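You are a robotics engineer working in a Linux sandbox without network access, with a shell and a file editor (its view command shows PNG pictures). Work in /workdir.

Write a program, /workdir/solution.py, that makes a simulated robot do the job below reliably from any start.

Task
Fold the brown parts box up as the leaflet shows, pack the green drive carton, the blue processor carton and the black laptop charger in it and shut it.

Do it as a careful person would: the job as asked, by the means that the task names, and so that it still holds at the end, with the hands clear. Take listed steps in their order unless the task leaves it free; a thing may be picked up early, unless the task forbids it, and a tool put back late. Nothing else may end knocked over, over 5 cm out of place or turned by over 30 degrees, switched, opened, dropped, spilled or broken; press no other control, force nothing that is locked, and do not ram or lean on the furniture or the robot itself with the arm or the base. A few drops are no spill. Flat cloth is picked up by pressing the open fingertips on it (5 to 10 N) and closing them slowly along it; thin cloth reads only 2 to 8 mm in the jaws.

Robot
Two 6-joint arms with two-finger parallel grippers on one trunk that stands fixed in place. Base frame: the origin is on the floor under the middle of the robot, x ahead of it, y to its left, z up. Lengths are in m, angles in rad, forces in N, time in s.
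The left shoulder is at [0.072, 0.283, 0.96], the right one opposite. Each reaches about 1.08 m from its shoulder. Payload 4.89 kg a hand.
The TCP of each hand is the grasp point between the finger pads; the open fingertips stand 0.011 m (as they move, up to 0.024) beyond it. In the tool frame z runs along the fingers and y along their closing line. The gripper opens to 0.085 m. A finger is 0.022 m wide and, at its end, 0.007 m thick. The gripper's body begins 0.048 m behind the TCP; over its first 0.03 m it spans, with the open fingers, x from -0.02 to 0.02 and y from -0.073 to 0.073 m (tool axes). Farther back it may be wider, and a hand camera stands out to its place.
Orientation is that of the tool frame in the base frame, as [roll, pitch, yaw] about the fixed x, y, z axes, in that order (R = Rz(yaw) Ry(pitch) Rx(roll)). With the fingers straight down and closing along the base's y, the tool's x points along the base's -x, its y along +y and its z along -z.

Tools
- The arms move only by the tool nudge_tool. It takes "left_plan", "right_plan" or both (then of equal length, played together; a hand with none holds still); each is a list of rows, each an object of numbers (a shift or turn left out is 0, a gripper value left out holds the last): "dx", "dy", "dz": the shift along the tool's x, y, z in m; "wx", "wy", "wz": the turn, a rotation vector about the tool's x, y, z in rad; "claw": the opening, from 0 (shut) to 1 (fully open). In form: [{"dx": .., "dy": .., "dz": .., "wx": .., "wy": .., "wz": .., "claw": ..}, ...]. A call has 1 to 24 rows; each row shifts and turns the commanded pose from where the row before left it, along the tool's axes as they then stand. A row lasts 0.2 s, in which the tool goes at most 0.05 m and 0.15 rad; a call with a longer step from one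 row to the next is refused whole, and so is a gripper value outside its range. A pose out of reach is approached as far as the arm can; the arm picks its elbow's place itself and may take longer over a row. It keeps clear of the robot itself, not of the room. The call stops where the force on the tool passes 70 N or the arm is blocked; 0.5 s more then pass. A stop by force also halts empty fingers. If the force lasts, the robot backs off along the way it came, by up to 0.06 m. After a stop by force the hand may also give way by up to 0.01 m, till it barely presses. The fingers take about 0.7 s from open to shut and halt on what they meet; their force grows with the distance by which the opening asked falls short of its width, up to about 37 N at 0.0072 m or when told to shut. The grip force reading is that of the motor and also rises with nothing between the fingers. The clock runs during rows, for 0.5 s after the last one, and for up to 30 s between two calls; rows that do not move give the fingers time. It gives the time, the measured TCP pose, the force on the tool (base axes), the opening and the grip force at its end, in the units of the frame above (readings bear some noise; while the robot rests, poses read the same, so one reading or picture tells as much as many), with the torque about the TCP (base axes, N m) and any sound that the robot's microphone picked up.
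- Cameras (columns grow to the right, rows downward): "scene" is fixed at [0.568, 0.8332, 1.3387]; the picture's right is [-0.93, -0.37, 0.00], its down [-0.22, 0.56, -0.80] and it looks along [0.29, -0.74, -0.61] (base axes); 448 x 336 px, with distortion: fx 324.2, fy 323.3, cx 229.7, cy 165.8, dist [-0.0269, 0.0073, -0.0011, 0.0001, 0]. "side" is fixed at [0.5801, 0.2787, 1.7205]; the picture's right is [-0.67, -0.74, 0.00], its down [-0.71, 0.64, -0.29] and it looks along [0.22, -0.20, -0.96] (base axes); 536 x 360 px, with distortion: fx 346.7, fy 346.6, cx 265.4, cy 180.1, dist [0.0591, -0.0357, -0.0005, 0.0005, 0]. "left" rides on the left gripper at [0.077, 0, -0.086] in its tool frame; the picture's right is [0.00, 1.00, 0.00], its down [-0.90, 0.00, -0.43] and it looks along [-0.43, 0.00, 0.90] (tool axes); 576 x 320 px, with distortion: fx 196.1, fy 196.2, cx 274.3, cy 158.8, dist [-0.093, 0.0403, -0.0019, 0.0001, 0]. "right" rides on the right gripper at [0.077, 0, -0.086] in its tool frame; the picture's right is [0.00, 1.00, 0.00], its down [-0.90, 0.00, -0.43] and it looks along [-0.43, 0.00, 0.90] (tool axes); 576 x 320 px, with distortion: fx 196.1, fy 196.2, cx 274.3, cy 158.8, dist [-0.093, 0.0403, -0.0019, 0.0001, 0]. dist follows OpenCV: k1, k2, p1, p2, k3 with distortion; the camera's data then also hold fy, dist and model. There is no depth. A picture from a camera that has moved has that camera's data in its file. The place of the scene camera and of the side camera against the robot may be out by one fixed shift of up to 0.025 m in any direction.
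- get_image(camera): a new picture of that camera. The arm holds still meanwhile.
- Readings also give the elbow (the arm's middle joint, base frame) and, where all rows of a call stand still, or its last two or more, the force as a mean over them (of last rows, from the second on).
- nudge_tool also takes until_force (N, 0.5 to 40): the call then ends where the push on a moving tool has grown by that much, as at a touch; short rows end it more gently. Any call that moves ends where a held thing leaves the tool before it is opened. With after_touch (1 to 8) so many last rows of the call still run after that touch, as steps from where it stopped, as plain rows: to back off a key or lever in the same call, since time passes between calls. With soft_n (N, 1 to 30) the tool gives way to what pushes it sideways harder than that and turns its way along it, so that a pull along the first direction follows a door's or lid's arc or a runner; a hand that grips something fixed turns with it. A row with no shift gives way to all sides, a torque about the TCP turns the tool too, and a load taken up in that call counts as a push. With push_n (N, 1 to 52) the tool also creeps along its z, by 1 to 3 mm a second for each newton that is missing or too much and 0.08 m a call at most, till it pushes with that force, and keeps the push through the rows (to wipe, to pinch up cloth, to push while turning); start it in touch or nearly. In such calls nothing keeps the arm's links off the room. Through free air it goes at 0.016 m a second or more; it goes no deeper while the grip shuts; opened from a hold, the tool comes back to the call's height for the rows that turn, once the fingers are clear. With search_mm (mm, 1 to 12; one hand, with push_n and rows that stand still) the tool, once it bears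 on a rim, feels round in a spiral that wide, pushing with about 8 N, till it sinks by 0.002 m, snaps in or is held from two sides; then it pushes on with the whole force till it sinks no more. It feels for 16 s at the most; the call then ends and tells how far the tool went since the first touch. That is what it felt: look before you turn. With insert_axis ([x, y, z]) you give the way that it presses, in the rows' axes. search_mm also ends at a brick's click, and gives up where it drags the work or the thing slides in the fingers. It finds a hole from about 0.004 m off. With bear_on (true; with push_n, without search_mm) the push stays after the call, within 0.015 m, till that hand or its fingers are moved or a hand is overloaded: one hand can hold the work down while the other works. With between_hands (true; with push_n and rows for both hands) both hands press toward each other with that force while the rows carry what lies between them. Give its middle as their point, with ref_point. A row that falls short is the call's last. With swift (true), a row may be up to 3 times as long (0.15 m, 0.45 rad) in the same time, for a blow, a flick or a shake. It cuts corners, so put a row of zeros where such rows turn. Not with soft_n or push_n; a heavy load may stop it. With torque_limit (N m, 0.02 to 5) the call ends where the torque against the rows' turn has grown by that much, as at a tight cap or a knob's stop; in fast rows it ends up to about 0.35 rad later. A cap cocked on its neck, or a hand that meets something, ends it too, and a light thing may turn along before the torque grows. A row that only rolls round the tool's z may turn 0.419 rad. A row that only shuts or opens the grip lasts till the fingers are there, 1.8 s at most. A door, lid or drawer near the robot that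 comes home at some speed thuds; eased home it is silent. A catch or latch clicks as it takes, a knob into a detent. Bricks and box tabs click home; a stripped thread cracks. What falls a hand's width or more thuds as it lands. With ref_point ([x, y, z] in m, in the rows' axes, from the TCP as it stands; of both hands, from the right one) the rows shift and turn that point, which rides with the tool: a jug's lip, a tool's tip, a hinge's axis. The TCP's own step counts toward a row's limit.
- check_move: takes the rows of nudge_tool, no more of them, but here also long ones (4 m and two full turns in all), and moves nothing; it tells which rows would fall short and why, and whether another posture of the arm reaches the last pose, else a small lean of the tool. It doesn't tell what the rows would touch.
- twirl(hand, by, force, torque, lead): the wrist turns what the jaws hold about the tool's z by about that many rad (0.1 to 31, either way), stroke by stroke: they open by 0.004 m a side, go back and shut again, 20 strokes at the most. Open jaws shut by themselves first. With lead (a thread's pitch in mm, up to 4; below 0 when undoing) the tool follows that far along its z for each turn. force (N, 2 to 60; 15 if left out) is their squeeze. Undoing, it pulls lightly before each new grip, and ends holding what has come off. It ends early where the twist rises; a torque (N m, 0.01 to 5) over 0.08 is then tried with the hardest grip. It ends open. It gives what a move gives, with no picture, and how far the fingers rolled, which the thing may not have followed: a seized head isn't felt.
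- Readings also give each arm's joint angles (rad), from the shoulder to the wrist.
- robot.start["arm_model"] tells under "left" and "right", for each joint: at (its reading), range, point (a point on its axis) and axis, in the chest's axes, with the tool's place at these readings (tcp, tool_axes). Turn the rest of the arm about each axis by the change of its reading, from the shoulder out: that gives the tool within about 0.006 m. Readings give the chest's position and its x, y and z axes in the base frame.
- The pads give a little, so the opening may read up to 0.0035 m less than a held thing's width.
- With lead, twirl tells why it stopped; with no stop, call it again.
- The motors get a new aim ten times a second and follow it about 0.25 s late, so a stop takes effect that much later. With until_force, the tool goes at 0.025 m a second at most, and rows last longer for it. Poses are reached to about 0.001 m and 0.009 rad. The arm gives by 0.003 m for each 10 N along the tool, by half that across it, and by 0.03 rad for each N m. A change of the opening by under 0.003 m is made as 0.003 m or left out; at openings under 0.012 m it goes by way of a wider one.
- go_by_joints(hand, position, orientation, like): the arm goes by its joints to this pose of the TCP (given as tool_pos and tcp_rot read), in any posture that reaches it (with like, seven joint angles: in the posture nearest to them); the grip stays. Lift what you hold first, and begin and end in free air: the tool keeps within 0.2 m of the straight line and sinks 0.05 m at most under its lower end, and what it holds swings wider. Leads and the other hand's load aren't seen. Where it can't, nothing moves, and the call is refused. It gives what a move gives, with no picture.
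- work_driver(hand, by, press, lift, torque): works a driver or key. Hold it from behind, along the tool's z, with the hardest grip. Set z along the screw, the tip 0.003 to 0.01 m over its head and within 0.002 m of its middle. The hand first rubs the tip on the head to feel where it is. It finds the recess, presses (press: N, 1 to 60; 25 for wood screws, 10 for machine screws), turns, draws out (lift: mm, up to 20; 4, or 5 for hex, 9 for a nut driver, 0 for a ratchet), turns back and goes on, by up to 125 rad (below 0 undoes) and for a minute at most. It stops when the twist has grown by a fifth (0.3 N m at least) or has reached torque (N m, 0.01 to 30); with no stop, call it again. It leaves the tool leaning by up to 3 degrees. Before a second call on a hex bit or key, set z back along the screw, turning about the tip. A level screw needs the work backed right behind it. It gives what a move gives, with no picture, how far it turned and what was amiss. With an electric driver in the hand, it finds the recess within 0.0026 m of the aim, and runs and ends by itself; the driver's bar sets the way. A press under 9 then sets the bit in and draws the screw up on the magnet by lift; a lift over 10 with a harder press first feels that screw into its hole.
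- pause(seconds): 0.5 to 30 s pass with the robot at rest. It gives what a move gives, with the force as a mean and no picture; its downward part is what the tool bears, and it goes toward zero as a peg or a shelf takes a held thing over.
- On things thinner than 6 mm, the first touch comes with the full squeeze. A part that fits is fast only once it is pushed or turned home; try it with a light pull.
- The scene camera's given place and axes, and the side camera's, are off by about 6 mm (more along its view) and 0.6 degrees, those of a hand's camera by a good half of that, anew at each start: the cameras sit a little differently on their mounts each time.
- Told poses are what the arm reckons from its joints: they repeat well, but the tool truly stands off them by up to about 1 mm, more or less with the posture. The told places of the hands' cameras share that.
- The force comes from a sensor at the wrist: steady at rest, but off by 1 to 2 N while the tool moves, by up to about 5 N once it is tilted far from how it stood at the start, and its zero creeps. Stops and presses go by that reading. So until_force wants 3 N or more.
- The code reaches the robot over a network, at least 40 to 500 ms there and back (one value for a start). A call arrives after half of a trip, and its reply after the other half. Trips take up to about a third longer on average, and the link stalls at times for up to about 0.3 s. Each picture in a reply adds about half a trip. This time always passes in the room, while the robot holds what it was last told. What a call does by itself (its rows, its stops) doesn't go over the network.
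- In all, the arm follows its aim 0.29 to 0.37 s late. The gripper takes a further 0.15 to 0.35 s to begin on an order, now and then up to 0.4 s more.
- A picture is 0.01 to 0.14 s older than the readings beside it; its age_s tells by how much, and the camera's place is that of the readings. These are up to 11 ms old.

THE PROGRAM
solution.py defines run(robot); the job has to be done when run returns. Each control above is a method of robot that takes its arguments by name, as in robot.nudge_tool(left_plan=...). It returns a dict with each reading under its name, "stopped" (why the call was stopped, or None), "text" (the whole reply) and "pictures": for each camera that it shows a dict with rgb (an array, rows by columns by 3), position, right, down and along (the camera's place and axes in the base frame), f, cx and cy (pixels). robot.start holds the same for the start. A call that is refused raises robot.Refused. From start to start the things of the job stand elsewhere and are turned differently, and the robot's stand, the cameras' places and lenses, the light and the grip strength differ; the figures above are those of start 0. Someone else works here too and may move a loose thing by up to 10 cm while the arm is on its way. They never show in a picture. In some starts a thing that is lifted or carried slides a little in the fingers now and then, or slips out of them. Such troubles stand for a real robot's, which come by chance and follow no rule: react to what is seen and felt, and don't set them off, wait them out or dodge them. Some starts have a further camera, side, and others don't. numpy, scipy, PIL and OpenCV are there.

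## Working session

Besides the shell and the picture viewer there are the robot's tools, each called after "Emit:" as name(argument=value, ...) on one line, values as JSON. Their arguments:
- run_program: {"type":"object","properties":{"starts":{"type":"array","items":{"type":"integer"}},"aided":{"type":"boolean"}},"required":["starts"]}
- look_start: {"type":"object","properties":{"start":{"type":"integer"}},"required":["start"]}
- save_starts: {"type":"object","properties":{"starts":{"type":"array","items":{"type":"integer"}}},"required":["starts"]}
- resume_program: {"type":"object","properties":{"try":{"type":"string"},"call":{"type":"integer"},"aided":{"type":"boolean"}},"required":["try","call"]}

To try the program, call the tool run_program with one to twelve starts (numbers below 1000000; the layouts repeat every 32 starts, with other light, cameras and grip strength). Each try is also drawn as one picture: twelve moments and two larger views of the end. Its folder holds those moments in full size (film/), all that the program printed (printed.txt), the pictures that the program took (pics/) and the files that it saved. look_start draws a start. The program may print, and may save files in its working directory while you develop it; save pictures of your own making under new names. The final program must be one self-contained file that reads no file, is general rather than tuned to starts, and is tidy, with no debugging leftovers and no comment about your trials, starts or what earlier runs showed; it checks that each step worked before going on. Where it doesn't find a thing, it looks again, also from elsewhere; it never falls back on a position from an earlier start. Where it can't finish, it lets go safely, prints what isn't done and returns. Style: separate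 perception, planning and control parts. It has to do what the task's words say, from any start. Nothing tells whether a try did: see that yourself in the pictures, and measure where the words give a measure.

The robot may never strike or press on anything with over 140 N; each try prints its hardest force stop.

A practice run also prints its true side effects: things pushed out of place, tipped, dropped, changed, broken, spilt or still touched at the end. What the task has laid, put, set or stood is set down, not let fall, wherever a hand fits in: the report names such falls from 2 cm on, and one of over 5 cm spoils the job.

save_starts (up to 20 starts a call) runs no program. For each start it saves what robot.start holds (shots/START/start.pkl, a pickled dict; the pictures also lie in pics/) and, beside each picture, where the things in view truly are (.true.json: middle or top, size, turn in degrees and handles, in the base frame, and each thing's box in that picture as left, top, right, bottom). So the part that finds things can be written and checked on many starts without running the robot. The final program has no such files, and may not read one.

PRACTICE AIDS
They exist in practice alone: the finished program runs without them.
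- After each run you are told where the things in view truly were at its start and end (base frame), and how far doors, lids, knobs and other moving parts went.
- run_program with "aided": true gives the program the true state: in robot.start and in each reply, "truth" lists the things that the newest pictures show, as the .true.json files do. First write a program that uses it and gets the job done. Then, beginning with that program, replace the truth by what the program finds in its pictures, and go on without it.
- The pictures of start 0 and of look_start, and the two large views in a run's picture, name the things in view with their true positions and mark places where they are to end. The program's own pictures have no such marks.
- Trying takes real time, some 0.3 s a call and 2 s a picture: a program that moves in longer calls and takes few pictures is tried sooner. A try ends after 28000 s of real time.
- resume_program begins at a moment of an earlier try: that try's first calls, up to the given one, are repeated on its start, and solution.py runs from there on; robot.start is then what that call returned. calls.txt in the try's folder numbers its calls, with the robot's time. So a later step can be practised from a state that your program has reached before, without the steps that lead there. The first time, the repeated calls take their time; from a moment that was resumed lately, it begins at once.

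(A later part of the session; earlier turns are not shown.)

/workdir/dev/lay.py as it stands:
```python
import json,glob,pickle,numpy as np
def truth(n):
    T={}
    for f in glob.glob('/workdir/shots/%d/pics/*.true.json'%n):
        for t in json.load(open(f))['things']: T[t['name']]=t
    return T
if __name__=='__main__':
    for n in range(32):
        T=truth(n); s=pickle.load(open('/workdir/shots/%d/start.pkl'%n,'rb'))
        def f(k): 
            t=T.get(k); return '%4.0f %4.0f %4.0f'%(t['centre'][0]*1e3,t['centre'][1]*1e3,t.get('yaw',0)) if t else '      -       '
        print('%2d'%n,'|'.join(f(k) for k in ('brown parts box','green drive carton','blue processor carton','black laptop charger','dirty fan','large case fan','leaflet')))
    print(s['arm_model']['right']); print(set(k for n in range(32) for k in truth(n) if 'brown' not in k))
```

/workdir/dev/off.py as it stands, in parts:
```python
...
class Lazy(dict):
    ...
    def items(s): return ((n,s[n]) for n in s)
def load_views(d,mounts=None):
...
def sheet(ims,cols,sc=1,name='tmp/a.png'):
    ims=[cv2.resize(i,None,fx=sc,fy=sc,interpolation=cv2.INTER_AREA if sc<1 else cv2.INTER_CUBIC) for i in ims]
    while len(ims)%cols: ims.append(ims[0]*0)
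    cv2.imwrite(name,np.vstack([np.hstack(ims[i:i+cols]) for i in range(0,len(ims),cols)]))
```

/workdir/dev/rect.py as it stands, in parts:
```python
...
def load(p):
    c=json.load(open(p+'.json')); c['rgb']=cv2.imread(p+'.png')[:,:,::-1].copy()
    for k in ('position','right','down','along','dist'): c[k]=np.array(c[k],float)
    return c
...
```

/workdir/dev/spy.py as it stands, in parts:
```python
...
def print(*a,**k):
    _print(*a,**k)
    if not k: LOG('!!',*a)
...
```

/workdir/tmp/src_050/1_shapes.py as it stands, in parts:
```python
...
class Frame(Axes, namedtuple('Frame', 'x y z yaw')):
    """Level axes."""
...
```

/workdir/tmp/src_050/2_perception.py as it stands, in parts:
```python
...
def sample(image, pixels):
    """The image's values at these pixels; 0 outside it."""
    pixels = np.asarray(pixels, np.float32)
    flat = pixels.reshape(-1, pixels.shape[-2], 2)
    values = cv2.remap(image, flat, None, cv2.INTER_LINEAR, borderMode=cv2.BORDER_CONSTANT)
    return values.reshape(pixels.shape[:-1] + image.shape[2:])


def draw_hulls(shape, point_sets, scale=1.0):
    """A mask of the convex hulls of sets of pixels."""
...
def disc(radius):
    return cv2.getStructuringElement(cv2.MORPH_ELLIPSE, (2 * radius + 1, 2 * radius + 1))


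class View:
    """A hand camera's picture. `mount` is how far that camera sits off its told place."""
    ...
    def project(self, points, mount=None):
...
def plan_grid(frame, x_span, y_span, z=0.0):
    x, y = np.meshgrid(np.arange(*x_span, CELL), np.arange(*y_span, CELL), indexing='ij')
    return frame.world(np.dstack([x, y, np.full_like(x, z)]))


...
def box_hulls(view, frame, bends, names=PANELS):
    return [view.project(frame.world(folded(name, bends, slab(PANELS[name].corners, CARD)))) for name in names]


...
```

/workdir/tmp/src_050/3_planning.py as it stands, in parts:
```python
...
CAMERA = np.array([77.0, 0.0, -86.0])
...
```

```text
truly, at the start (base frame, m): brown parts box middle [0.775, 0.159, 0.741], turned -19.0 degrees; green drive carton middle [0.765, -0.142, 0.749], turned -22.0 degrees; brown parts box inside top [0.776, 0.161, 0.743], turned -19.0 degrees; blue processor carton middle [0.653, -0.059, 0.75], turned -117.0 degrees; black laptop charger middle [0.906, -0.122, 0.753], turned -112.0 degrees; brown parts box left side middle [0.665, 0.197, 0.741], turned to 0.0 degrees (shut 90.0, open 0.0); brown parts box left back ear middle [0.698, 0.294, 0.741], turned to 0.0 degrees (shut 90.0, open 0.0); brown parts box left front ear middle [0.631, 0.101, 0.741], turned to -0.0 degrees (shut 90.0, open 0.0); large fan rotor middle [0.91, -0.38, 0.961], turned to 0.0 degrees (shut 0.0, open 360.0); large case fan middle [0.91, -0.38, 0.96], turned -90.0 degrees; brown parts box back wall middle [0.809, 0.256, 0.741], turned to -0.0 degrees (shut 90.0, open 0.0); brown parts box front wall middle [0.742, 0.062, 0.741], turned to -0.0 degrees (shut 90.0, open 0.0); brown parts box left lid wing middle [0.741, 0.385, 0.741], turned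 to 0.0 degrees (shut 90.0, open 0.0); brown parts box wall top middle [0.732, 0.035, 0.741], turned to -0.0 degrees (shut 90.0, open 0.0); brown parts box inner wall middle [0.723, 0.008, 0.741], turned to -0.0 degrees (shut 90.0, open 0.0); brown parts box lid middle [0.841, 0.347, 0.741], turned to 0.0 degrees (shut 90.0, open 0.0)
truly, at the end (base frame, m): brown parts box middle [0.688, 0.115, 0.741], turned 0.0 degrees; green drive carton middle [0.646, 0.117, 0.752], turned 90.0 degrees; brown parts box inside top [0.687, 0.116, 0.743], turned 0.0 degrees; blue processor carton middle [0.716, 0.148, 0.753], turned -90.0 degrees; black laptop charger middle [0.717, 0.085, 0.756], turned 0.0 degrees; brown parts box wall top middle [0.688, 0.041, 0.793], turned to 80.3 degrees (shut 90.0, open 0.0); brown parts box lid flap middle [0.688, 0.049, 0.773], turned to 87.7 degrees (shut 90.0, open 0.0); brown parts box front wall middle [0.688, 0.038, 0.767], turned to 89.5 degrees (shut 90.0, open 0.0); brown parts box inner wall middle [0.688, 0.045, 0.769], turned to 98.8 degrees (shut 90.0, open 0.0); brown parts box lid middle [0.687, 0.122, 0.793], turned to 92.0 degrees (shut 90.0, open 0.0); brown parts box left front ear middle [0.626, 0.041, 0.767], turned to 89.6 degrees (shut 90.0, open 0.0); brown parts box right front ear middle [0.75, 0.041, 0.767], turned to 89.6 degrees (shut 90.0, open 0.0); brown parts box left lid wing middle [0.6, 0.118, 0.774], turned to 89.1 degrees (shut 90.0, open 0.0); brown parts box right lid wing middle [0.775, 0.118, 0.774], turned to 88.1 degrees (shut 90.0, open 0.0); brown parts box left side middle [0.596, 0.114, 0.767], turned to 90.6 degrees (shut 90.0, open 0.0); brown parts box right side middle [0.779, 0.115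, 0.767], turned to 90.6 degrees (shut 90.0, open 0.0)
truly, parts that move: brown parts box left side turns from 90 (shut) to 0 (open) degrees: 0 at the start, -2.1 to 151.3 on the way, 90.6 at the end; brown parts box left back ear turns from 90 (shut) to 0 (open) degrees: 0 at the start, -46.9 to 165 on the way, 89.9 at the end; brown parts box left front ear turns from 90 (shut) to 0 (open) degrees: -0 at the start, -47 to 161.9 on the way, 89.6 at the end; large fan rotor turns from 0 (shut) to 360 (open) degrees: 0 at the start, 0 to 0 on the way, 0 at the end; brown parts box back wall turns from 90 (shut) to 0 (open) degrees: -0 at the start, -0 to 90.5 on the way, 90.5 at the end; brown parts box front wall turns from 90 (shut) to 0 (open) degrees: -0 at the start, -0 to 90.7 on the way, 89.5 at the end; brown parts box left lid wing turns from 90 (shut) to 0 (open) degrees: 0 at the start, -4.4 to 149.1 on the way, 89.1 at the end; brown parts box wall top turns from 90 (shut) to 0 (open) degrees: -0 at the start, -0 to 98.7 on the way, 80.3 at the end
The box is folded, packed and shut.

start 360939: the program ran to its end; ended at 863 s after 340 calls; force stops 0; side effects: none; picture: runs/050_start360939/film.png
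truly, at the start (base frame, m): brown parts box middle [0.789, 0.175, 0.741], turned 26.0 degrees; green drive carton middle [0.812, -0.062, 0.749], turned 23.0 degrees; brown parts box inside top [0.789, 0.176, 0.743], turned 26.0 degrees; blue processor carton middle [0.642, -0.138, 0.75], turned -156.0 degrees; black laptop charger middle [0.929, -0.095, 0.753], turned 86.0 degrees; brown parts box lid middle [0.701, 0.353, 0.741], turned to 0.0 degrees (shut 90.0, open 0.0); brown parts box lid flap middle [0.66, 0.436, 0.741], turned to 0.0 degrees (shut 90.0, open 0.0); brown parts box right lid wing middle [0.795, 0.403, 0.741], turned to 0.0 degrees (shut 90.0, open 0.0); brown parts box back wall middle [0.744, 0.266, 0.741], turned to -0.0 degrees (shut 90.0, open 0.0); brown parts box left lid wing middle [0.604, 0.309, 0.741], turned to 0.0 degrees (shut 90.0, open 0.0); brown parts box right back ear middle [0.849, 0.318, 0.741], turned to 0.0 degrees (shut 90.0, open 0.0); large fan rotor middle [0.91, -0.38, 0.961], turned to 0.0 degrees (shut 0.0, open 360.0); large case fan middle [0.91, -0.38, 0.96], turned -90.0 degrees; brown parts box left back ear middle [0.639, 0.214, 0.741], turned to 0.0 degrees (shut 90.0, open 0.0); dirty fan middle [0.66, 0.56, 0.752], turned -90.0 degrees; ribbed parts rest middle [0.825, 0.55, 0.746], turned -90.0 degrees
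truly, at the end (base frame, m): brown parts box middle [0.687, 0.109, 0.741], turned -1.0 degrees; green drive carton middle [0.647, 0.111, 0.752], turned 89.0 degrees; brown parts box inside top [0.687, 0.111, 0.743], turned -1.0 degrees; blue processor carton middle [0.717, 0.14, 0.753], turned -91.0 degrees; black laptop charger middle [0.716, 0.079, 0.756], turned 179.0 degrees; brown parts box wall top middle [0.686, 0.036, 0.793], turned to 81.4 degrees (shut 90.0, open 0.0); brown parts box lid flap middle [0.686, 0.044, 0.773], turned to 87.7 degrees (shut 90.0, open 0.0); brown parts box front wall middle [0.686, 0.032, 0.767], turned to 89.5 degrees (shut 90.0, open 0.0); brown parts box inner wall middle [0.686, 0.039, 0.768], turned to 97.8 degrees (shut 90.0, open 0.0); brown parts box lid middle [0.687, 0.116, 0.793], turned to 91.9 degrees (shut 90.0, open 0.0); brown parts box left front ear middle [0.624, 0.036, 0.767], turned to 89.6 degrees (shut 90.0, open 0.0); brown parts box right front ear middle [0.748, 0.035, 0.767], turned to 89.6 degrees (shut 90.0, open 0.0); brown parts box left lid wing middle [0.599, 0.114, 0.774], turned to 88.6 degrees (shut 90.0, open 0.0); brown parts box right lid wing middle [0.775, 0.112, 0.774], turned to 88.1 degrees (shut 90.0, open 0.0); brown parts box left side middle [0.596, 0.11, 0.767], turned to 90.5 degrees (shut 90.0, open 0.0); brown parts box right side middle [0.778, 0.108, 0.767], turned to 90.7 degrees (shut 90.0, open 0.0)
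truly, parts that move: brown parts box lid turns from 90 (shut) to 0 (open) degrees: 0 at the start, -0.8 to 92.2 on the way, 91.9 at the end; brown parts box lid flap turns from 90 (shut) to 0 (open) degrees: 0 at the start, 0 to 137.2 on the way, 87.7 at the end; brown parts box right lid wing turns from 90 (shut) to 0 (open) degrees: 0 at the start, 0 to 146.9 on the way, 88.1 at the end; brown parts box back wall turns from 90 (shut) to 0 (open) degrees: -0 at the start, -0.1 to 90.5 on the way, 90.3 at the end; brown parts box left lid wing turns from 90 (shut) to 0 (open) degrees: 0 at the start, -6.3 to 148.2 on the way, 88.6 at the end; brown parts box right back ear turns from 90 (shut) to 0 (open) degrees: 0 at the start, -60.2 to 167.8 on the way, 90.7 at the end; large fan rotor turns from 0 (shut) to 360 (open) degrees: 0 at the start, 0 to 0 on the way, 0 at the end; brown parts box left back ear turns from 90 (shut) to 0 (open) degrees: 0 at the start, -47.6 to 163.9 on the way, 87.7 at the end
The box is folded, packed and shut.

start 653030: the program ran to its end; ended at 862 s after 329 calls; force stops 0; side effects: none; picture: runs/050_start653030/film.png
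truly, at the start (base frame, m): brown parts box middle [0.832, 0.158, 0.741], turned -12.0 degrees; green drive carton middle [0.858, -0.091, 0.749], turned 109.0 degrees; brown parts box inside top [0.832, 0.16, 0.743], turned -12.0 degrees; blue processor carton middle [0.676, 0.003, 0.75], turned 85.0 degrees; black laptop charger middle [0.747, -0.088, 0.753], turned -23.0 degrees; brown parts box left side middle [0.717, 0.182, 0.741], turned to 0.0 degrees (shut 90.0, open 0.0); brown parts box left back ear middle [0.739, 0.282, 0.741], turned to 0.0 degrees (shut 90.0, open 0.0); brown parts box left front ear middle [0.696, 0.082, 0.741], turned to -0.0 degrees (shut 90.0, open 0.0); brown parts box left lid wing middle [0.77, 0.378, 0.741], turned to 0.0 degrees (shut 90.0, open 0.0); brown parts box back wall middle [0.853, 0.258, 0.741], turned to -0.0 degrees (shut 90.0, open 0.0); brown parts box front wall middle [0.811, 0.058, 0.741], turned to -0.0 degrees (shut 90.0, open 0.0); brown parts box lid middle [0.873, 0.353, 0.741], turned to 0.0 degrees (shut 90.0, open 0.0); large fan rotor middle [0.96, -0.33, 0.961], turned to 0.0 degrees (shut 0.0, open 360.0); large case fan middle [0.96, -0.33, 0.96], turned -90.0 degrees; brown parts box wall top middle [0.805, 0.03, 0.741], turned to -0.0 degrees (shut 90.0, open 0.0); brown parts box inner wall middle [0.799, 0.002, 0.741], turned to -0.0 degrees (shut 90.0, open 0.0)
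truly, at the end (base frame, m): brown parts box middle [0.736, 0.173, 0.741], turned 0.0 degrees; green drive carton middle [0.696, 0.174, 0.752], turned 91.0 degrees; brown parts box inside top [0.736, 0.174, 0.743], turned 0.0 degrees; blue processor carton middle [0.764, 0.205, 0.753], turned 90.0 degrees; black laptop charger middle [0.764, 0.143, 0.756], turned -1.0 degrees; brown parts box wall top middle [0.736, 0.099, 0.793], turned to 81.5 degrees (shut 90.0, open 0.0); brown parts box lid flap middle [0.736, 0.107, 0.774], turned to 88.0 degrees (shut 90.0, open 0.0); brown parts box front wall middle [0.736, 0.096, 0.767], turned to 89.5 degrees (shut 90.0, open 0.0); brown parts box inner wall middle [0.736, 0.103, 0.768], turned to 97.6 degrees (shut 90.0, open 0.0); brown parts box lid middle [0.736, 0.18, 0.794], turned to 91.6 degrees (shut 90.0, open 0.0); brown parts box left front ear middle [0.674, 0.099, 0.767], turned to 89.6 degrees (shut 90.0, open 0.0); brown parts box right front ear middle [0.798, 0.1, 0.767], turned to 89.6 degrees (shut 90.0, open 0.0); brown parts box left lid wing middle [0.649, 0.176, 0.774], turned to 89.0 degrees (shut 90.0, open 0.0); brown parts box right lid wing middle [0.823, 0.177, 0.774], turned to 88.5 degrees (shut 90.0, open 0.0); brown parts box left side middle [0.645, 0.172, 0.767], turned to 90.5 degrees (shut 90.0, open 0.0); brown parts box right side middle [0.827, 0.173, 0.767], turned to 90.4 degrees (shut 90.0, open 0.0)
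truly, parts that move: brown parts box left side turns from 90 (shut) to 0 (open) degrees: 0 at the start, -1.4 to 151.3 on the way, 90.5 at the end; brown parts box left back ear turns from 90 (shut) to 0 (open) degrees: 0 at the start, -47.1 to 165.1 on the way, 90.5 at the end; brown parts box left front ear turns from 90 (shut) to 0 (open) degrees: -0 at the start, -47.1 to 162 on the way, 89.6 at the end; brown parts box left lid wing turns from 90 (shut) to 0 (open) degrees: 0 at the start, -4.6 to 149 on the way, 89 at the end; brown parts box back wall turns from 90 (shut) to 0 (open) degrees: -0 at the start, -0 to 90.5 on the way, 90.5 at the end; brown parts box front wall turns from 90 (shut) to 0 (open) degrees: -0 at the start, -0 to 90.9 on the way, 89.5 at the end; brown parts box lid turns from 90 (shut) to 0 (open) degrees: 0 at the start, -0.9 to 92.2 on the way, 91.6 at the end; large fan rotor turns from 0 (shut) to 360 (open) degrees: 0 at the start, 0 to 0 on the way, 0 at the end
The box is folded, packed and shut.

start 120172: the program ran to its end; ended at 870 s after 311 calls; force stops 0; side effects: none; picture: runs/050_start120172/film.png
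truly, at the start (base frame, m): brown parts box middle [0.732, 0.151, 0.741], turned -3.0 degrees; green drive carton middle [0.796, -0.12, 0.749], turned -140.0 degrees; brown parts box inside top [0.732, 0.152, 0.743], turned -3.0 degrees; blue processor carton middle [0.662, -0.15, 0.75], turned 156.0 degrees; black laptop charger middle [0.909, -0.17, 0.753], turned -19.0 degrees; brown parts box left lid wing middle [0.637, 0.359, 0.741], turned to 0.0 degrees (shut 90.0, open 0.0); brown parts box lid middle [0.743, 0.35, 0.741], turned to 0.0 degrees (shut 90.0, open 0.0); brown parts box left back ear middle [0.621, 0.259, 0.741], turned to 0.0 degrees (shut 90.0, open 0.0); brown parts box back wall middle [0.737, 0.253, 0.741], turned to -0.0 degrees (shut 90.0, open 0.0); brown parts box lid flap middle [0.748, 0.442, 0.741], turned to 0.0 degrees (shut 90.0, open 0.0); large fan rotor middle [0.91, -0.38, 0.961], turned to 0.0 degrees (shut 0.0, open 360.0); large case fan middle [0.91, -0.38, 0.96], turned -90.0 degrees; brown parts box right lid wing middle [0.849, 0.347, 0.741], turned to 0.0 degrees (shut 90.0, open 0.0); brown parts box left side middle [0.615, 0.157, 0.741], turned to 0.0 degrees (shut 90.0, open 0.0); dirty fan middle [0.66, 0.56, 0.752], turned -90.0 degrees; brown parts box right back ear middle [0.854, 0.246, 0.741], turned to 0.0 degrees (shut 90.0, open 0.0)
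truly, at the end (base frame, m): brown parts box middle [0.688, 0.114, 0.741], turned 0.0 degrees; green drive carton middle [0.648, 0.114, 0.752], turned -90.0 degrees; brown parts box inside top [0.688, 0.116, 0.743], turned 0.0 degrees; blue processor carton middle [0.718, 0.146, 0.753], turned 180.0 degrees; black laptop charger middle [0.718, 0.085, 0.756], turned 0.0 degrees; brown parts box wall top middle [0.688, 0.041, 0.793], turned to 81.6 degrees (shut 90.0, open 0.0); brown parts box lid flap middle [0.688, 0.049, 0.773], turned to 87.7 degrees (shut 90.0, open 0.0); brown parts box front wall middle [0.688, 0.037, 0.767], turned to 89.5 degrees (shut 90.0, open 0.0); brown parts box inner wall middle [0.688, 0.044, 0.768], turned to 97.5 degrees (shut 90.0, open 0.0); brown parts box lid middle [0.688, 0.121, 0.793], turned to 92.0 degrees (shut 90.0, open 0.0); brown parts box right front ear middle [0.75, 0.041, 0.767], turned to 89.6 degrees (shut 90.0, open 0.0); brown parts box left front ear middle [0.626, 0.041, 0.767], turned to 89.6 degrees (shut 90.0, open 0.0); brown parts box right lid wing middle [0.776, 0.118, 0.774], turned to 88.1 degrees (shut 90.0, open 0.0); brown parts box left lid wing middle [0.6, 0.118, 0.774], turned to 88.2 degrees (shut 90.0, open 0.0); brown parts box right side middle [0.779, 0.114, 0.767], turned to 90.5 degrees (shut 90.0, open 0.0); brown parts box left side middle [0.597, 0.114, 0.767], turned to 90.4 degrees (shut 90.0, open 0.0)
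truly, parts that move: brown parts box left lid wing turns from 90 (shut) to 0 (open) degrees: 0 at the start, -4.3 to 147.6 on the way, 88.2 at the end; brown parts box lid turns from 90 (shut) to 0 (open) degrees: 0 at the start, -0.8 to 92.2 on the way, 92 at the end; brown parts box left back ear turns from 90 (shut) to 0 (open) degrees: 0 at the start, -49.3 to 164.5 on the way, 89.2 at the end; brown parts box back wall turns from 90 (shut) to 0 (open) degrees: -0 at the start, -0 to 90.5 on the way, 90.4 at the end; brown parts box lid flap turns from 90 (shut) to 0 (open) degrees: 0 at the start, 0 to 136 on the way, 87.7 at the end; large fan rotor turns from 0 (shut) to 360 (open) degrees: 0 at the start, 0 to 0 on the way, 0 at the end; brown parts box right lid wing turns from 90 (shut) to 0 (open) degrees: 0 at the start, 0 to 146.1 on the way, 88.1 at the end; brown parts box left side turns from 90 (shut) to 0 (open) degrees: 0 at the start, -3.2 to 151.9 on the way, 90.4 at the end
The box is folded, packed and shut.

start 835697: the program ran to its end; ended at 837 s after 318 calls; force stops 0; side effects: none; picture: runs/050_start835697/film.png
truly, at the start (base frame, m): brown parts box middle [0.727, 0.163, 0.741], turned 30.0 degrees; green drive carton middle [0.617, -0.14, 0.749], turned 107.0 degrees; brown parts box inside top [0.726, 0.164, 0.743], turned 30.0 degrees; blue processor carton middle [0.712, -0.175, 0.75], turned -3.0 degrees; black laptop charger middle [0.89, -0.151, 0.753], turned 95.0 degrees; brown parts box back wall middle [0.675, 0.251, 0.741], turned to -0.0 degrees (shut 90.0, open 0.0); brown parts box lid middle [0.626, 0.335, 0.741], turned to -0.0 degrees (shut 90.0, open 0.0); brown parts box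 right back ear middle [0.777, 0.31, 0.741], turned to 0.0 degrees (shut 90.0, open 0.0); brown parts box right lid wing middle [0.717, 0.391, 0.741], turned to 0.0 degrees (shut 90.0, open 0.0); brown parts box left back ear middle [0.575, 0.192, 0.741], turned to 0.0 degrees (shut 90.0, open 0.0); brown parts box right side middle [0.828, 0.222, 0.741], turned to -0.0 degrees (shut 90.0, open 0.0); brown parts box left lid wing middle [0.533, 0.284, 0.741], turned to 0.0 degrees (shut 90.0, open 0.0); brown parts box lid flap middle [0.58, 0.415, 0.741], turned to 0.0 degrees (shut 90.0, open 0.0); brown parts box left front ear middle [0.678, 0.015, 0.741], turned to -0.0 degrees (shut 90.0, open 0.0); large fan rotor middle [0.91, -0.38, 0.961], turned to 0.0 degrees (shut 0.0, open 360.0); brown parts box left side middle [0.626, 0.104, 0.741], turned to 0.0 degrees (shut 90.0, open 0.0)
truly, at the end (base frame, m): brown parts box middle [0.686, 0.114, 0.741], turned 0.0 degrees; green drive carton middle [0.644, 0.115, 0.752], turned 89.0 degrees; brown parts box inside top [0.686, 0.116, 0.743], turned 0.0 degrees; blue processor carton middle [0.713, 0.147, 0.753], turned 0.0 degrees; black laptop charger middle [0.713, 0.087, 0.756], turned 180.0 degrees; brown parts box wall top middle [0.686, 0.041, 0.793], turned to 80.7 degrees (shut 90.0, open 0.0); brown parts box lid flap middle [0.686, 0.049, 0.772], turned to 87.6 degrees (shut 90.0, open 0.0); brown parts box front wall middle [0.686, 0.037, 0.767], turned to 89.5 degrees (shut 90.0, open 0.0); brown parts box inner wall middle [0.686, 0.045, 0.768], turned to 98.4 degrees (shut 90.0, open 0.0); brown parts box lid middle [0.686, 0.121, 0.793], turned to 92.1 degrees (shut 90.0, open 0.0); brown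 parts box left front ear middle [0.624, 0.041, 0.767], turned to 89.6 degrees (shut 90.0, open 0.0); brown parts box right front ear middle [0.748, 0.041, 0.767], turned to 89.6 degrees (shut 90.0, open 0.0); brown parts box left lid wing middle [0.598, 0.118, 0.774], turned to 88.9 degrees (shut 90.0, open 0.0); brown parts box right lid wing middle [0.773, 0.118, 0.774], turned to 88.2 degrees (shut 90.0, open 0.0); brown parts box left side middle [0.595, 0.114, 0.767], turned to 90.6 degrees (shut 90.0, open 0.0); brown parts box right side middle [0.777, 0.114, 0.767], turned to 90.3 degrees (shut 90.0, open 0.0)
truly, parts that move: brown parts box back wall turns from 90 (shut) to 0 (open) degrees: -0 at the start, -0.1 to 90.5 on the way, 90.5 at the end; brown parts box lid turns from 90 (shut) to 0 (open) degrees: -0 at the start, -0.8 to 92.2 on the way, 92.1 at the end; brown parts box right back ear turns from 90 (shut) to 0 (open) degrees: 0 at the start, -56.2 to 165 on the way, 90.1 at the end; brown parts box right lid wing turns from 90 (shut) to 0 (open) degrees: 0 at the start, 0 to 147.5 on the way, 88.2 at the end; brown parts box left back ear turns from 90 (shut) to 0 (open) degrees: 0 at the start, -47.2 to 168 on the way, 90.6 at the end; brown parts box right side turns from 90 (shut) to 0 (open) degrees: -0 at the start, -0 to 153.9 on the way, 90.3 at the end; brown parts box left lid wing turns from 90 (shut) to 0 (open) degrees: 0 at the start, -4.4 to 148.8 on the way, 88.9 at the end; brown parts box lid flap turns from 90 (shut) to 0 (open) degrees: 0 at the start, 0 to 136.6 on the way, 87.6 at the end
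The box is folded, packed and shut.

start 329507: the program ran to its end; ended at 841 s after 320 calls; force stops 0; side effects: none; picture: runs/050_start329507/film.png
truly, at the start (base frame, m): brown parts box middle [0.71, 0.208, 0.741], turned 10.0 degrees; green drive carton middle [0.714, -0.051, 0.749], turned -19.0 degrees; brown parts box inside top [0.709, 0.21, 0.743], turned 10.0 degrees; blue processor carton middle [0.657, -0.142, 0.75], turned 90.0 degrees; black laptop charger middle [0.844, -0.049, 0.753], turned 5.0 degrees; brown parts box back wall middle [0.692, 0.309, 0.741], turned to -0.0 degrees (shut 90.0, open 0.0); brown parts box left back ear middle [0.577, 0.289, 0.741], turned to 0.0 degrees (shut 90.0, open 0.0); brown parts box left side middle [0.594, 0.188, 0.741], turned to 0.0 degrees (shut 90.0, open 0.0); brown parts box lid middle [0.676, 0.405, 0.741], turned to -0.0 degrees (shut 90.0, open 0.0); brown parts box left lid wing middle [0.571, 0.39, 0.741], turned to 0.0 degrees (shut 90.0, open 0.0); large fan rotor middle [0.91, -0.33, 0.961], turned to 0.0 degrees (shut 0.0, open 360.0); large case fan middle [0.91, -0.33, 0.96], turned -90.0 degrees; brown parts box right back ear middle [0.808, 0.328, 0.741], turned to 0.0 degrees (shut 90.0, open 0.0); brown parts box front wall middle [0.727, 0.107, 0.741], turned to -0.0 degrees (shut 90.0, open 0.0); brown parts box right side middle [0.825, 0.228, 0.741], turned to 0.0 degrees (shut 90.0, open 0.0); brown parts box left front ear middle [0.612, 0.087, 0.741], turned to -0.0 degrees (shut 90.0, open 0.0)
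truly, at the end (base frame, m): brown parts box middle [0.687, 0.122, 0.741], turned 0.0 degrees; green drive carton middle [0.648, 0.123, 0.752], turned 90.0 degrees; brown parts box inside top [0.687, 0.124, 0.743], turned 0.0 degrees; blue processor carton middle [0.718, 0.156, 0.753], turned 91.0 degrees; black laptop charger middle [0.717, 0.094, 0.756], turned -179.0 degrees; brown parts box wall top middle [0.687, 0.048, 0.793], turned to 80.8 degrees (shut 90.0, open 0.0); brown parts box lid flap middle [0.687, 0.057, 0.772], turned to 87.4 degrees (shut 90.0, open 0.0); brown parts box front wall middle [0.687, 0.045, 0.767], turned to 89.5 degrees (shut 90.0, open 0.0); brown parts box inner wall middle [0.687, 0.052, 0.768], turned to 98.3 degrees (shut 90.0, open 0.0); brown parts box lid middle [0.687, 0.129, 0.793], turned to 92.3 degrees (shut 90.0, open 0.0); brown parts box right front ear middle [0.749, 0.049, 0.767], turned to 89.6 degrees (shut 90.0, open 0.0); brown parts box left front ear middle [0.625, 0.048, 0.767], turned to 89.6 degrees (shut 90.0, open 0.0); brown parts box right lid wing middle [0.774, 0.126, 0.773], turned to 88.3 degrees (shut 90.0, open 0.0); brown parts box left lid wing middle [0.599, 0.125, 0.773], turned to 88.7 degrees (shut 90.0, open 0.0); brown parts box right side middle [0.778, 0.123, 0.767], turned to 90.6 degrees (shut 90.0, open 0.0); brown parts box left side middle [0.595, 0.121, 0.767], turned to 90.6 degrees (shut 90.0, open 0.0)
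truly, parts that move: brown parts box back wall turns from 90 (shut) to 0 (open) degrees: -0 at the start, -0.1 to 90.5 on the way, 90.4 at the end; brown parts box left back ear turns from 90 (shut) to 0 (open) degrees: 0 at the start, -50.3 to 167.5 on the way, 89.3 at the end; brown parts box left side turns from 90 (shut) to 0 (open) degrees: 0 at the start, -2.7 to 152.2 on the way, 90.6 at the end; brown parts box lid turns from 90 (shut) to 0 (open) degrees: -0 at the start, -0.7 to 92.4 on the way, 92.3 at the end; brown parts box left lid wing turns from 90 (shut) to 0 (open) degrees: 0 at the start, -4.8 to 148.4 on the way, 88.7 at the end; large fan rotor turns from 0 (shut) to 360 (open) degrees: 0 at the start, 0 to 0 on the way, 0 at the end; brown parts box right back ear turns from 90 (shut) to 0 (open) degrees: 0 at the start, -46.2 to 165.9 on the way, 90 at the end; brown parts box front wall turns from 90 (shut) to 0 (open) degrees: -0 at the start, -0 to 90.6 on the way, 89.5 at the end
The box is folded, packed and shut.
```

```bash
cd /workdir && ls runs/050_start867709/pics/*.png | xargs -n1 basename | tr '\n' ' '; python3 - <<'E'
import cv2,glob,numpy as np
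fs=sorted(glob.glob('/workdir/runs/050_start867709/pics/*.png'),key=lambda f:(int(f.split('/')[-1].split('_')[0]),f))
fs=[f for f in fs if '/000_' not in f]
sel=fs[:2]+fs[-9:-5]
print([f.split('/')[-1] for f in sel])
ims=[cv2.imread(f) for f in sel]
cv2.imwrite('/workdir/tmp/a.png',np.vstack([np.hstack(ims[i:i+2]) for i in range(0,6,2)]))
E
```

```text
000_left.png 000_right.png 000_scene.png 000_side.png 002_left.png 003_right.png 006_left.png 007_right.png 010_left.png 011_right.png 023_left.png 024_right.png 027_left.png 028_right.png 048_left.png 052_left.png 053_right.png 076_left.png 080_left.png 081_right.png 099_left.png ['002_left.png', '003_right.png', '027_left.png', '028_right.png', '048_left.png', '052_left.png']
```

View /workdir/tmp/a.png

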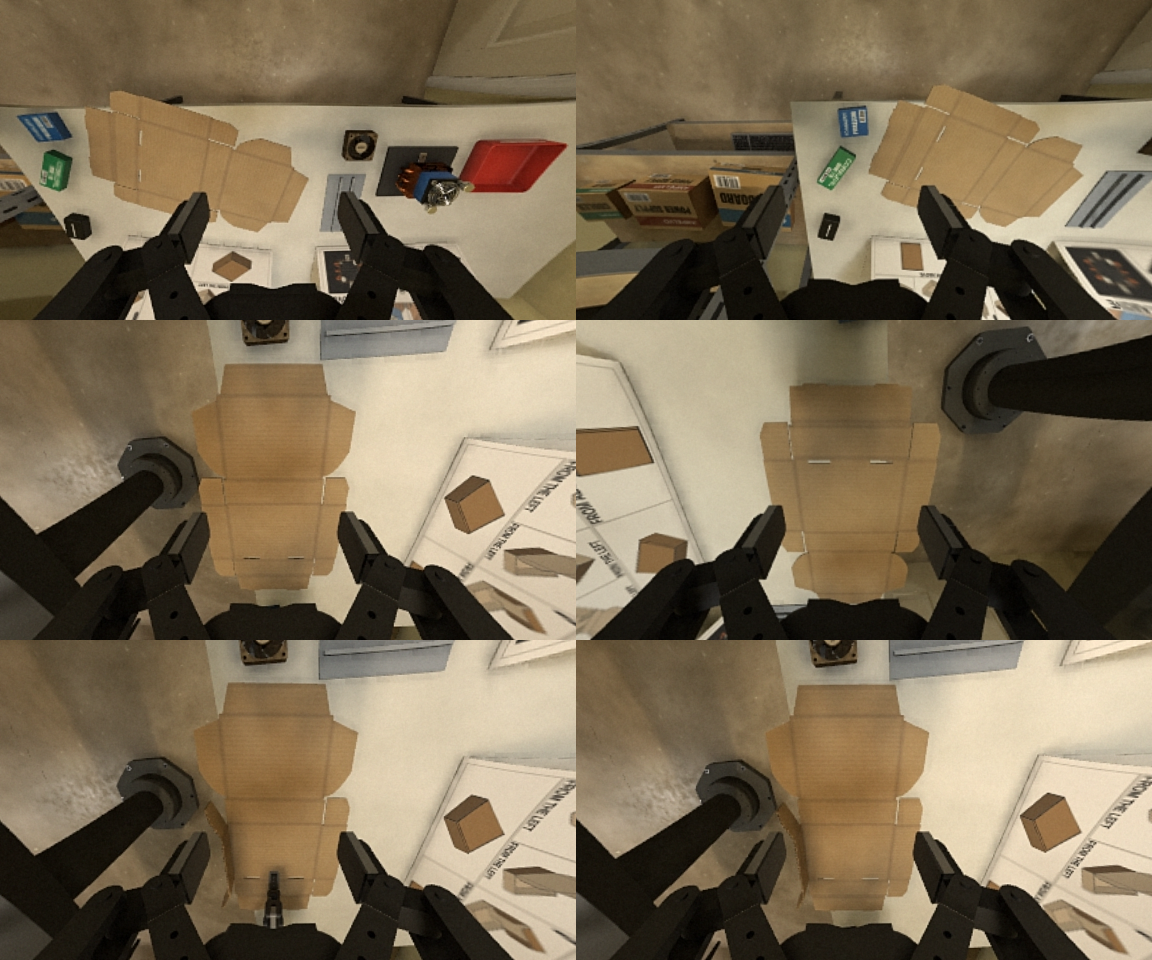

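```bash
cd /workdir && cat >> dev/off.py <<'E'
def plain_views(d,mounts=None):
    """views of an unaided run, from the pictures' camera data alone"""
    out=Lazy(); M=mounts or {'left':np.zeros(6),'right':np.zeros(6)}
    A=np.array([[0,1,0],[-0.90,0,-0.43],[-0.43,0,0.90]]); A/=np.linalg.norm(A,axis=1)[:,None]
    def one(p):
        c=json.load(open(p+'.json')); c['rgb']=cv2.imread(p+'.png')[:,:,::-1].copy(); side=p.split('_')[-1]
        turn=np.array([c['right'],c['down'],c['along']]).T@A
        v=View(c,M[side],1000*np.array(c['position'])-turn@CAMERA,turn,85.); v.side=side; return v
    for f in sorted(glob.glob('runs/'+d+'/pics/*.png')):
        n=int(f.split('/')[-1].split('_')[0])
        if n: out[n]=partial(one,f[:-4])
    return out
E
cat > tmp/s15.py <<'E'
exec(open('dev/off.py').read())
V=plain_views('050_start867709')
sheet([f(V[n]) for n in (48,53) for f in (raw,classes)],2)
v=V[48]
red, green, blue = np.moveaxis(np.log(cv2.GaussianBlur(v.rgb, (0, 0), 0.7)), -1, 0)
for name,(x,y) in dict(floor=(170,100),floor2=(195,190),floor3=(190,270),card=(270,100),card2=(280,200),wall=(224,200),bench=(400,80)).items():
    s=np.s_[y-3:y+4,x-3:x+4]; print(name,'bright %.2f warm %.2f leafy %.2f uncard %.2f'%(((red+green+blue)/3)[s].mean(),(red-blue)[s].mean(),(green-(red+blue)/2)[s].mean(),v.uncard[s].mean()))
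E
python3 tmp/s15.py
```

```text
floor bright -0.69 warm 0.27 leafy 0.04 uncard 0.06
floor2 bright -0.95 warm 0.25 leafy 0.04 uncard 0.05
floor3 bright -0.80 warm 0.25 leafy 0.04 uncard 0.07
card bright -0.60 warm 0.49 leafy 0.06 uncard -0.03
card2 bright -0.55 warm 0.47 leafy 0.06 uncard -0.02
wall bright -1.35 warm 0.69 leafy 0.11 uncard -0.05
bench bright 0.01 warm -0.00 leafy -0.00 uncard 0.35
```

View /workdir/tmp/a.png

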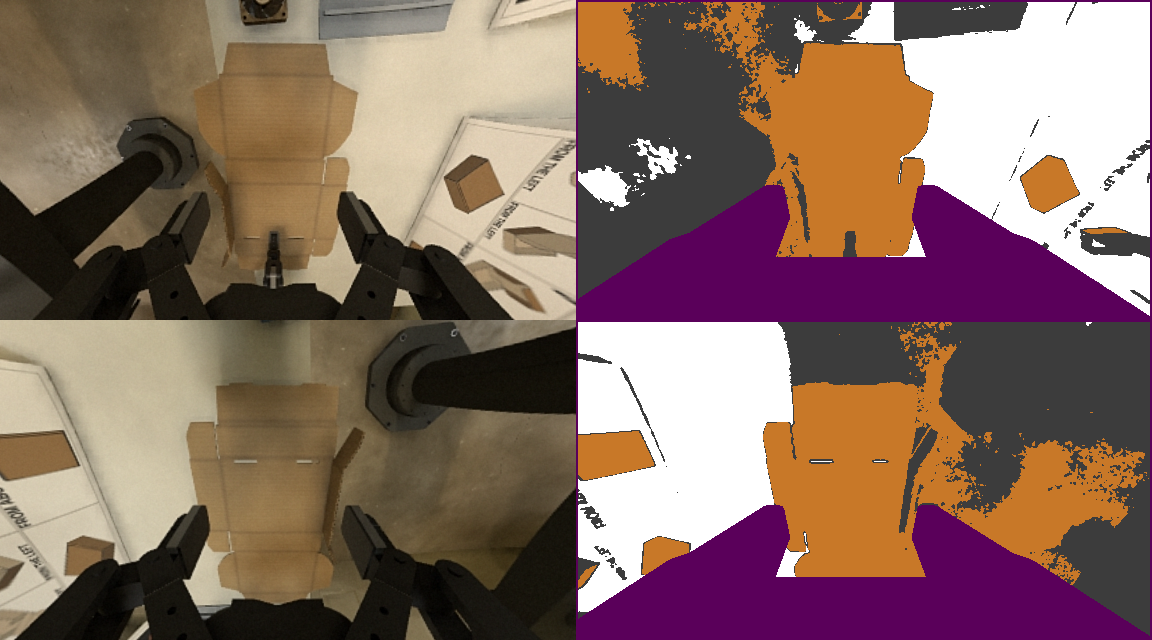

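```bash
cd /workdir && cat > tmp/s16.py <<'E'
exec(open('dev/off.py').read())
import os
runs=sorted(glob.glob('runs/040*')+glob.glob('runs/046*')+glob.glob('runs/049*'))
rows=[]
for d in runs:
    S=json.load(open(d+'/states.json'))
    if '4' not in S: continue
    V=load_views(d); F=json.load(open(d+'/fits.json')); bench=Frame(*S['4']['bench']); out=[]
    for k in (2,6):
        f=[f for f in F if S[str(k)]['n']<f['n']<=S[str(k+1)]['n']][-1] if str(k+1) in S else None
        if not f: continue
        v=V[f['views'][-1]]; fr=Frame(*f['frame'])
        red, green, blue = np.moveaxis(np.log(cv2.GaussianBlur(v.rgb, (0, 0), 0.7)), -1, 0); warm=red-blue
        hull=draw_hulls(v.shape,box_hulls(v,fr,f['bends'])); inside=(cv2.erode(hull,disc(3))>0)&(v.free>0)&(v.bright>-1.05)
        g=plan_grid(bench,(-90,-8),(fr.y-bench.y-200,fr.y-bench.y+330)); px=v.project(g)
        ok=(sample(v.free,px)>.99)&(sample(np.float32(cv2.dilate(hull,disc(5))),px)<.01)&(sample(v.bright,px)>-1.3)
        fl=sample(warm,px)[ok]
        x, y = np.meshgrid(np.arange(650.0, 900.0, 6), np.arange(-100.0, 500.0, 6)); px=v.project(np.dstack([x,y,x*0+740])); w=sample(warm*v.free,px); est=np.median(w[w>0.27])
        out.append('%s card %.2f %.2f %.2f est %.2f floor %.2f %.2f'%(v.side[0],*np.percentile(warm[inside],[2,10,50]),est,*np.percentile(fl,[50,95])))
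    print(d[5:].ljust(12),' | '.join(out))
E
python3 tmp/s16.py
```

```text
040_start1   l card 0.37 0.42 0.49 est 0.47 floor 0.11 0.21 | r card 0.27 0.33 0.40 est 0.40 floor 0.15 0.57
040_start10  l card 0.36 0.39 0.45 est 0.45 floor 0.13 0.30 | r card 0.24 0.33 0.40 est 0.41 floor 0.20 0.64
040_start11  l card 0.35 0.39 0.48 est 0.46 floor 0.23 0.36 | r card 0.29 0.35 0.43 est 0.41 floor 0.23 0.58
040_start13  l card 0.28 0.32 0.43 est 0.43 floor 0.13 0.18 | r card 0.27 0.30 0.36 est 0.38 floor 0.13 0.64
040_start16  l card 0.30 0.35 0.44 est 0.42 floor 0.14 0.20 | r card 0.25 0.30 0.37 est 0.36 floor 0.15 0.46
040_start2   l card 0.31 0.36 0.47 est 0.44 floor 0.16 0.21 | r card 0.28 0.31 0.38 est 0.37 floor 0.16 0.57
040_start20  l card 0.35 0.38 0.44 est 0.42 floor 0.20 0.24 | r card 0.28 0.37 0.41 est 0.40 floor 0.22 0.37
040_start3   l card 0.30 0.34 0.43 est 0.42 floor 0.17 0.24 | r card 0.20 0.32 0.37 est 0.36 floor 0.17 0.32
040_start4   l card 0.33 0.37 0.47 est 0.44 floor 0.22 0.26 | r card 0.26 0.33 0.41 est 0.39 floor 0.23 0.50
040_start6   l card 0.34 0.36 0.42 est 0.42 floor 0.20 0.25 | r card 0.27 0.36 0.39 est 0.39 floor 0.19 0.37
040_start7   l card 0.35 0.40 0.46 est 0.43 floor 0.13 0.24 | r card 0.22 0.34 0.39 est 0.39 floor 0.14 0.57
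040_start8   l card 0.35 0.39 0.45 est 0.43 floor 0.19 0.22 | r card 0.32 0.38 0.42 est 0.42 floor 0.19 0.52
046_start1   l card 0.37 0.42 0.49 est 0.47 floor 0.11 0.22 | r card 0.27 0.33 0.40 est 0.40 floor 0.16 0.57
046_start12  l card 0.35 0.39 0.44 est 0.42 floor 0.15 0.19 | r card 0.20 0.37 0.41 est 0.41 floor 0.17 0.33
046_start14  l card 0.31 0.35 0.43 est 0.42 floor 0.16 0.21 | r card 0.24 0.33 0.38 est 0.37 floor 0.16 0.59
046_start15  l card 0.30 0.34 0.42 est 0.41 floor 0.14 0.18 | r card 0.29 0.33 0.37 est 0.38 floor 0.15 0.58
046_start17  l card 0.34 0.40 0.44 est 0.42 floor 0.13 0.22 | r card 0.21 0.37 0.42 est 0.41 floor 0.15 0.42
046_start18  l card 0.31 0.35 0.42 est 0.41 floor 0.17 0.21 | r card 0.24 0.33 0.37 est 0.38 floor 0.16 0.58
046_start19  l card 0.32 0.35 0.45 est 0.45 floor 0.11 0.17 | r card 0.21 0.28 0.37 est 0.40 floor 0.13 0.25
046_start21  l card 0.31 0.34 0.43 est 0.42 floor 0.14 0.21 | r card 0.17 0.31 0.37 est 0.36 floor 0.14 0.37
046_start3   l card 0.30 0.33 0.42 est 0.42 floor 0.17 0.23 | r card 0.20 0.32 0.37 est 0.36 floor 0.17 0.24
046_start9   l card 0.32 0.36 0.46 est 0.42 floor 0.18 0.23 | r card 0.30 0.33 0.40 est 0.39 floor 0.20 0.53
049_start23  l card 0.28 0.34 0.44 est 0.44 floor 0.14 0.18 | r card 0.24 0.30 0.36 est 0.37 floor 0.15 0.44
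049_start24  l card 0.34 0.39 0.45 est 0.43 floor 0.16 0.21 | r card 0.28 0.35 0.40 est 0.39 floor 0.18 0.47
049_start25  l card 0.33 0.38 0.45 est 0.43 floor 0.15 0.23 | r card 0.28 0.34 0.41 est 0.39 floor 0.18 0.50
049_start26  l card 0.34 0.37 0.45 est 0.44 floor 0.23 0.26 | r card 0.32 0.37 0.41 est 0.41 floor 0.21 0.47
049_start27  l card 0.33 0.37 0.43 est 0.42 floor 0.15 0.19 | r card 0.21 0.34 0.38 est 0.38 floor 0.16 0.52
049_start29  l card 0.31 0.35 0.44 est 0.43 floor 0.24 0.28 | r card 0.25 0.34 0.40 est 0.41 floor 0.24 0.39
049_start30  l card 0.34 0.38 0.47 est 0.47 floor 0.19 0.28 | r card 0.32 0.35 0.41 est 0.41 floor 0.21 0.53
049_start31  l card 0.30 0.34 0.41 est 0.40 floor 0.12 0.18 | r card 0.26 0.32 0.37 est 0.37 floor 0.13 0.52
049_start7   l card 0.36 0.40 0.46 est 0.44 floor 0.13 0.23 | r card 0.25 0.35 0.40 est 0.40 floor 0.15 0.54
```

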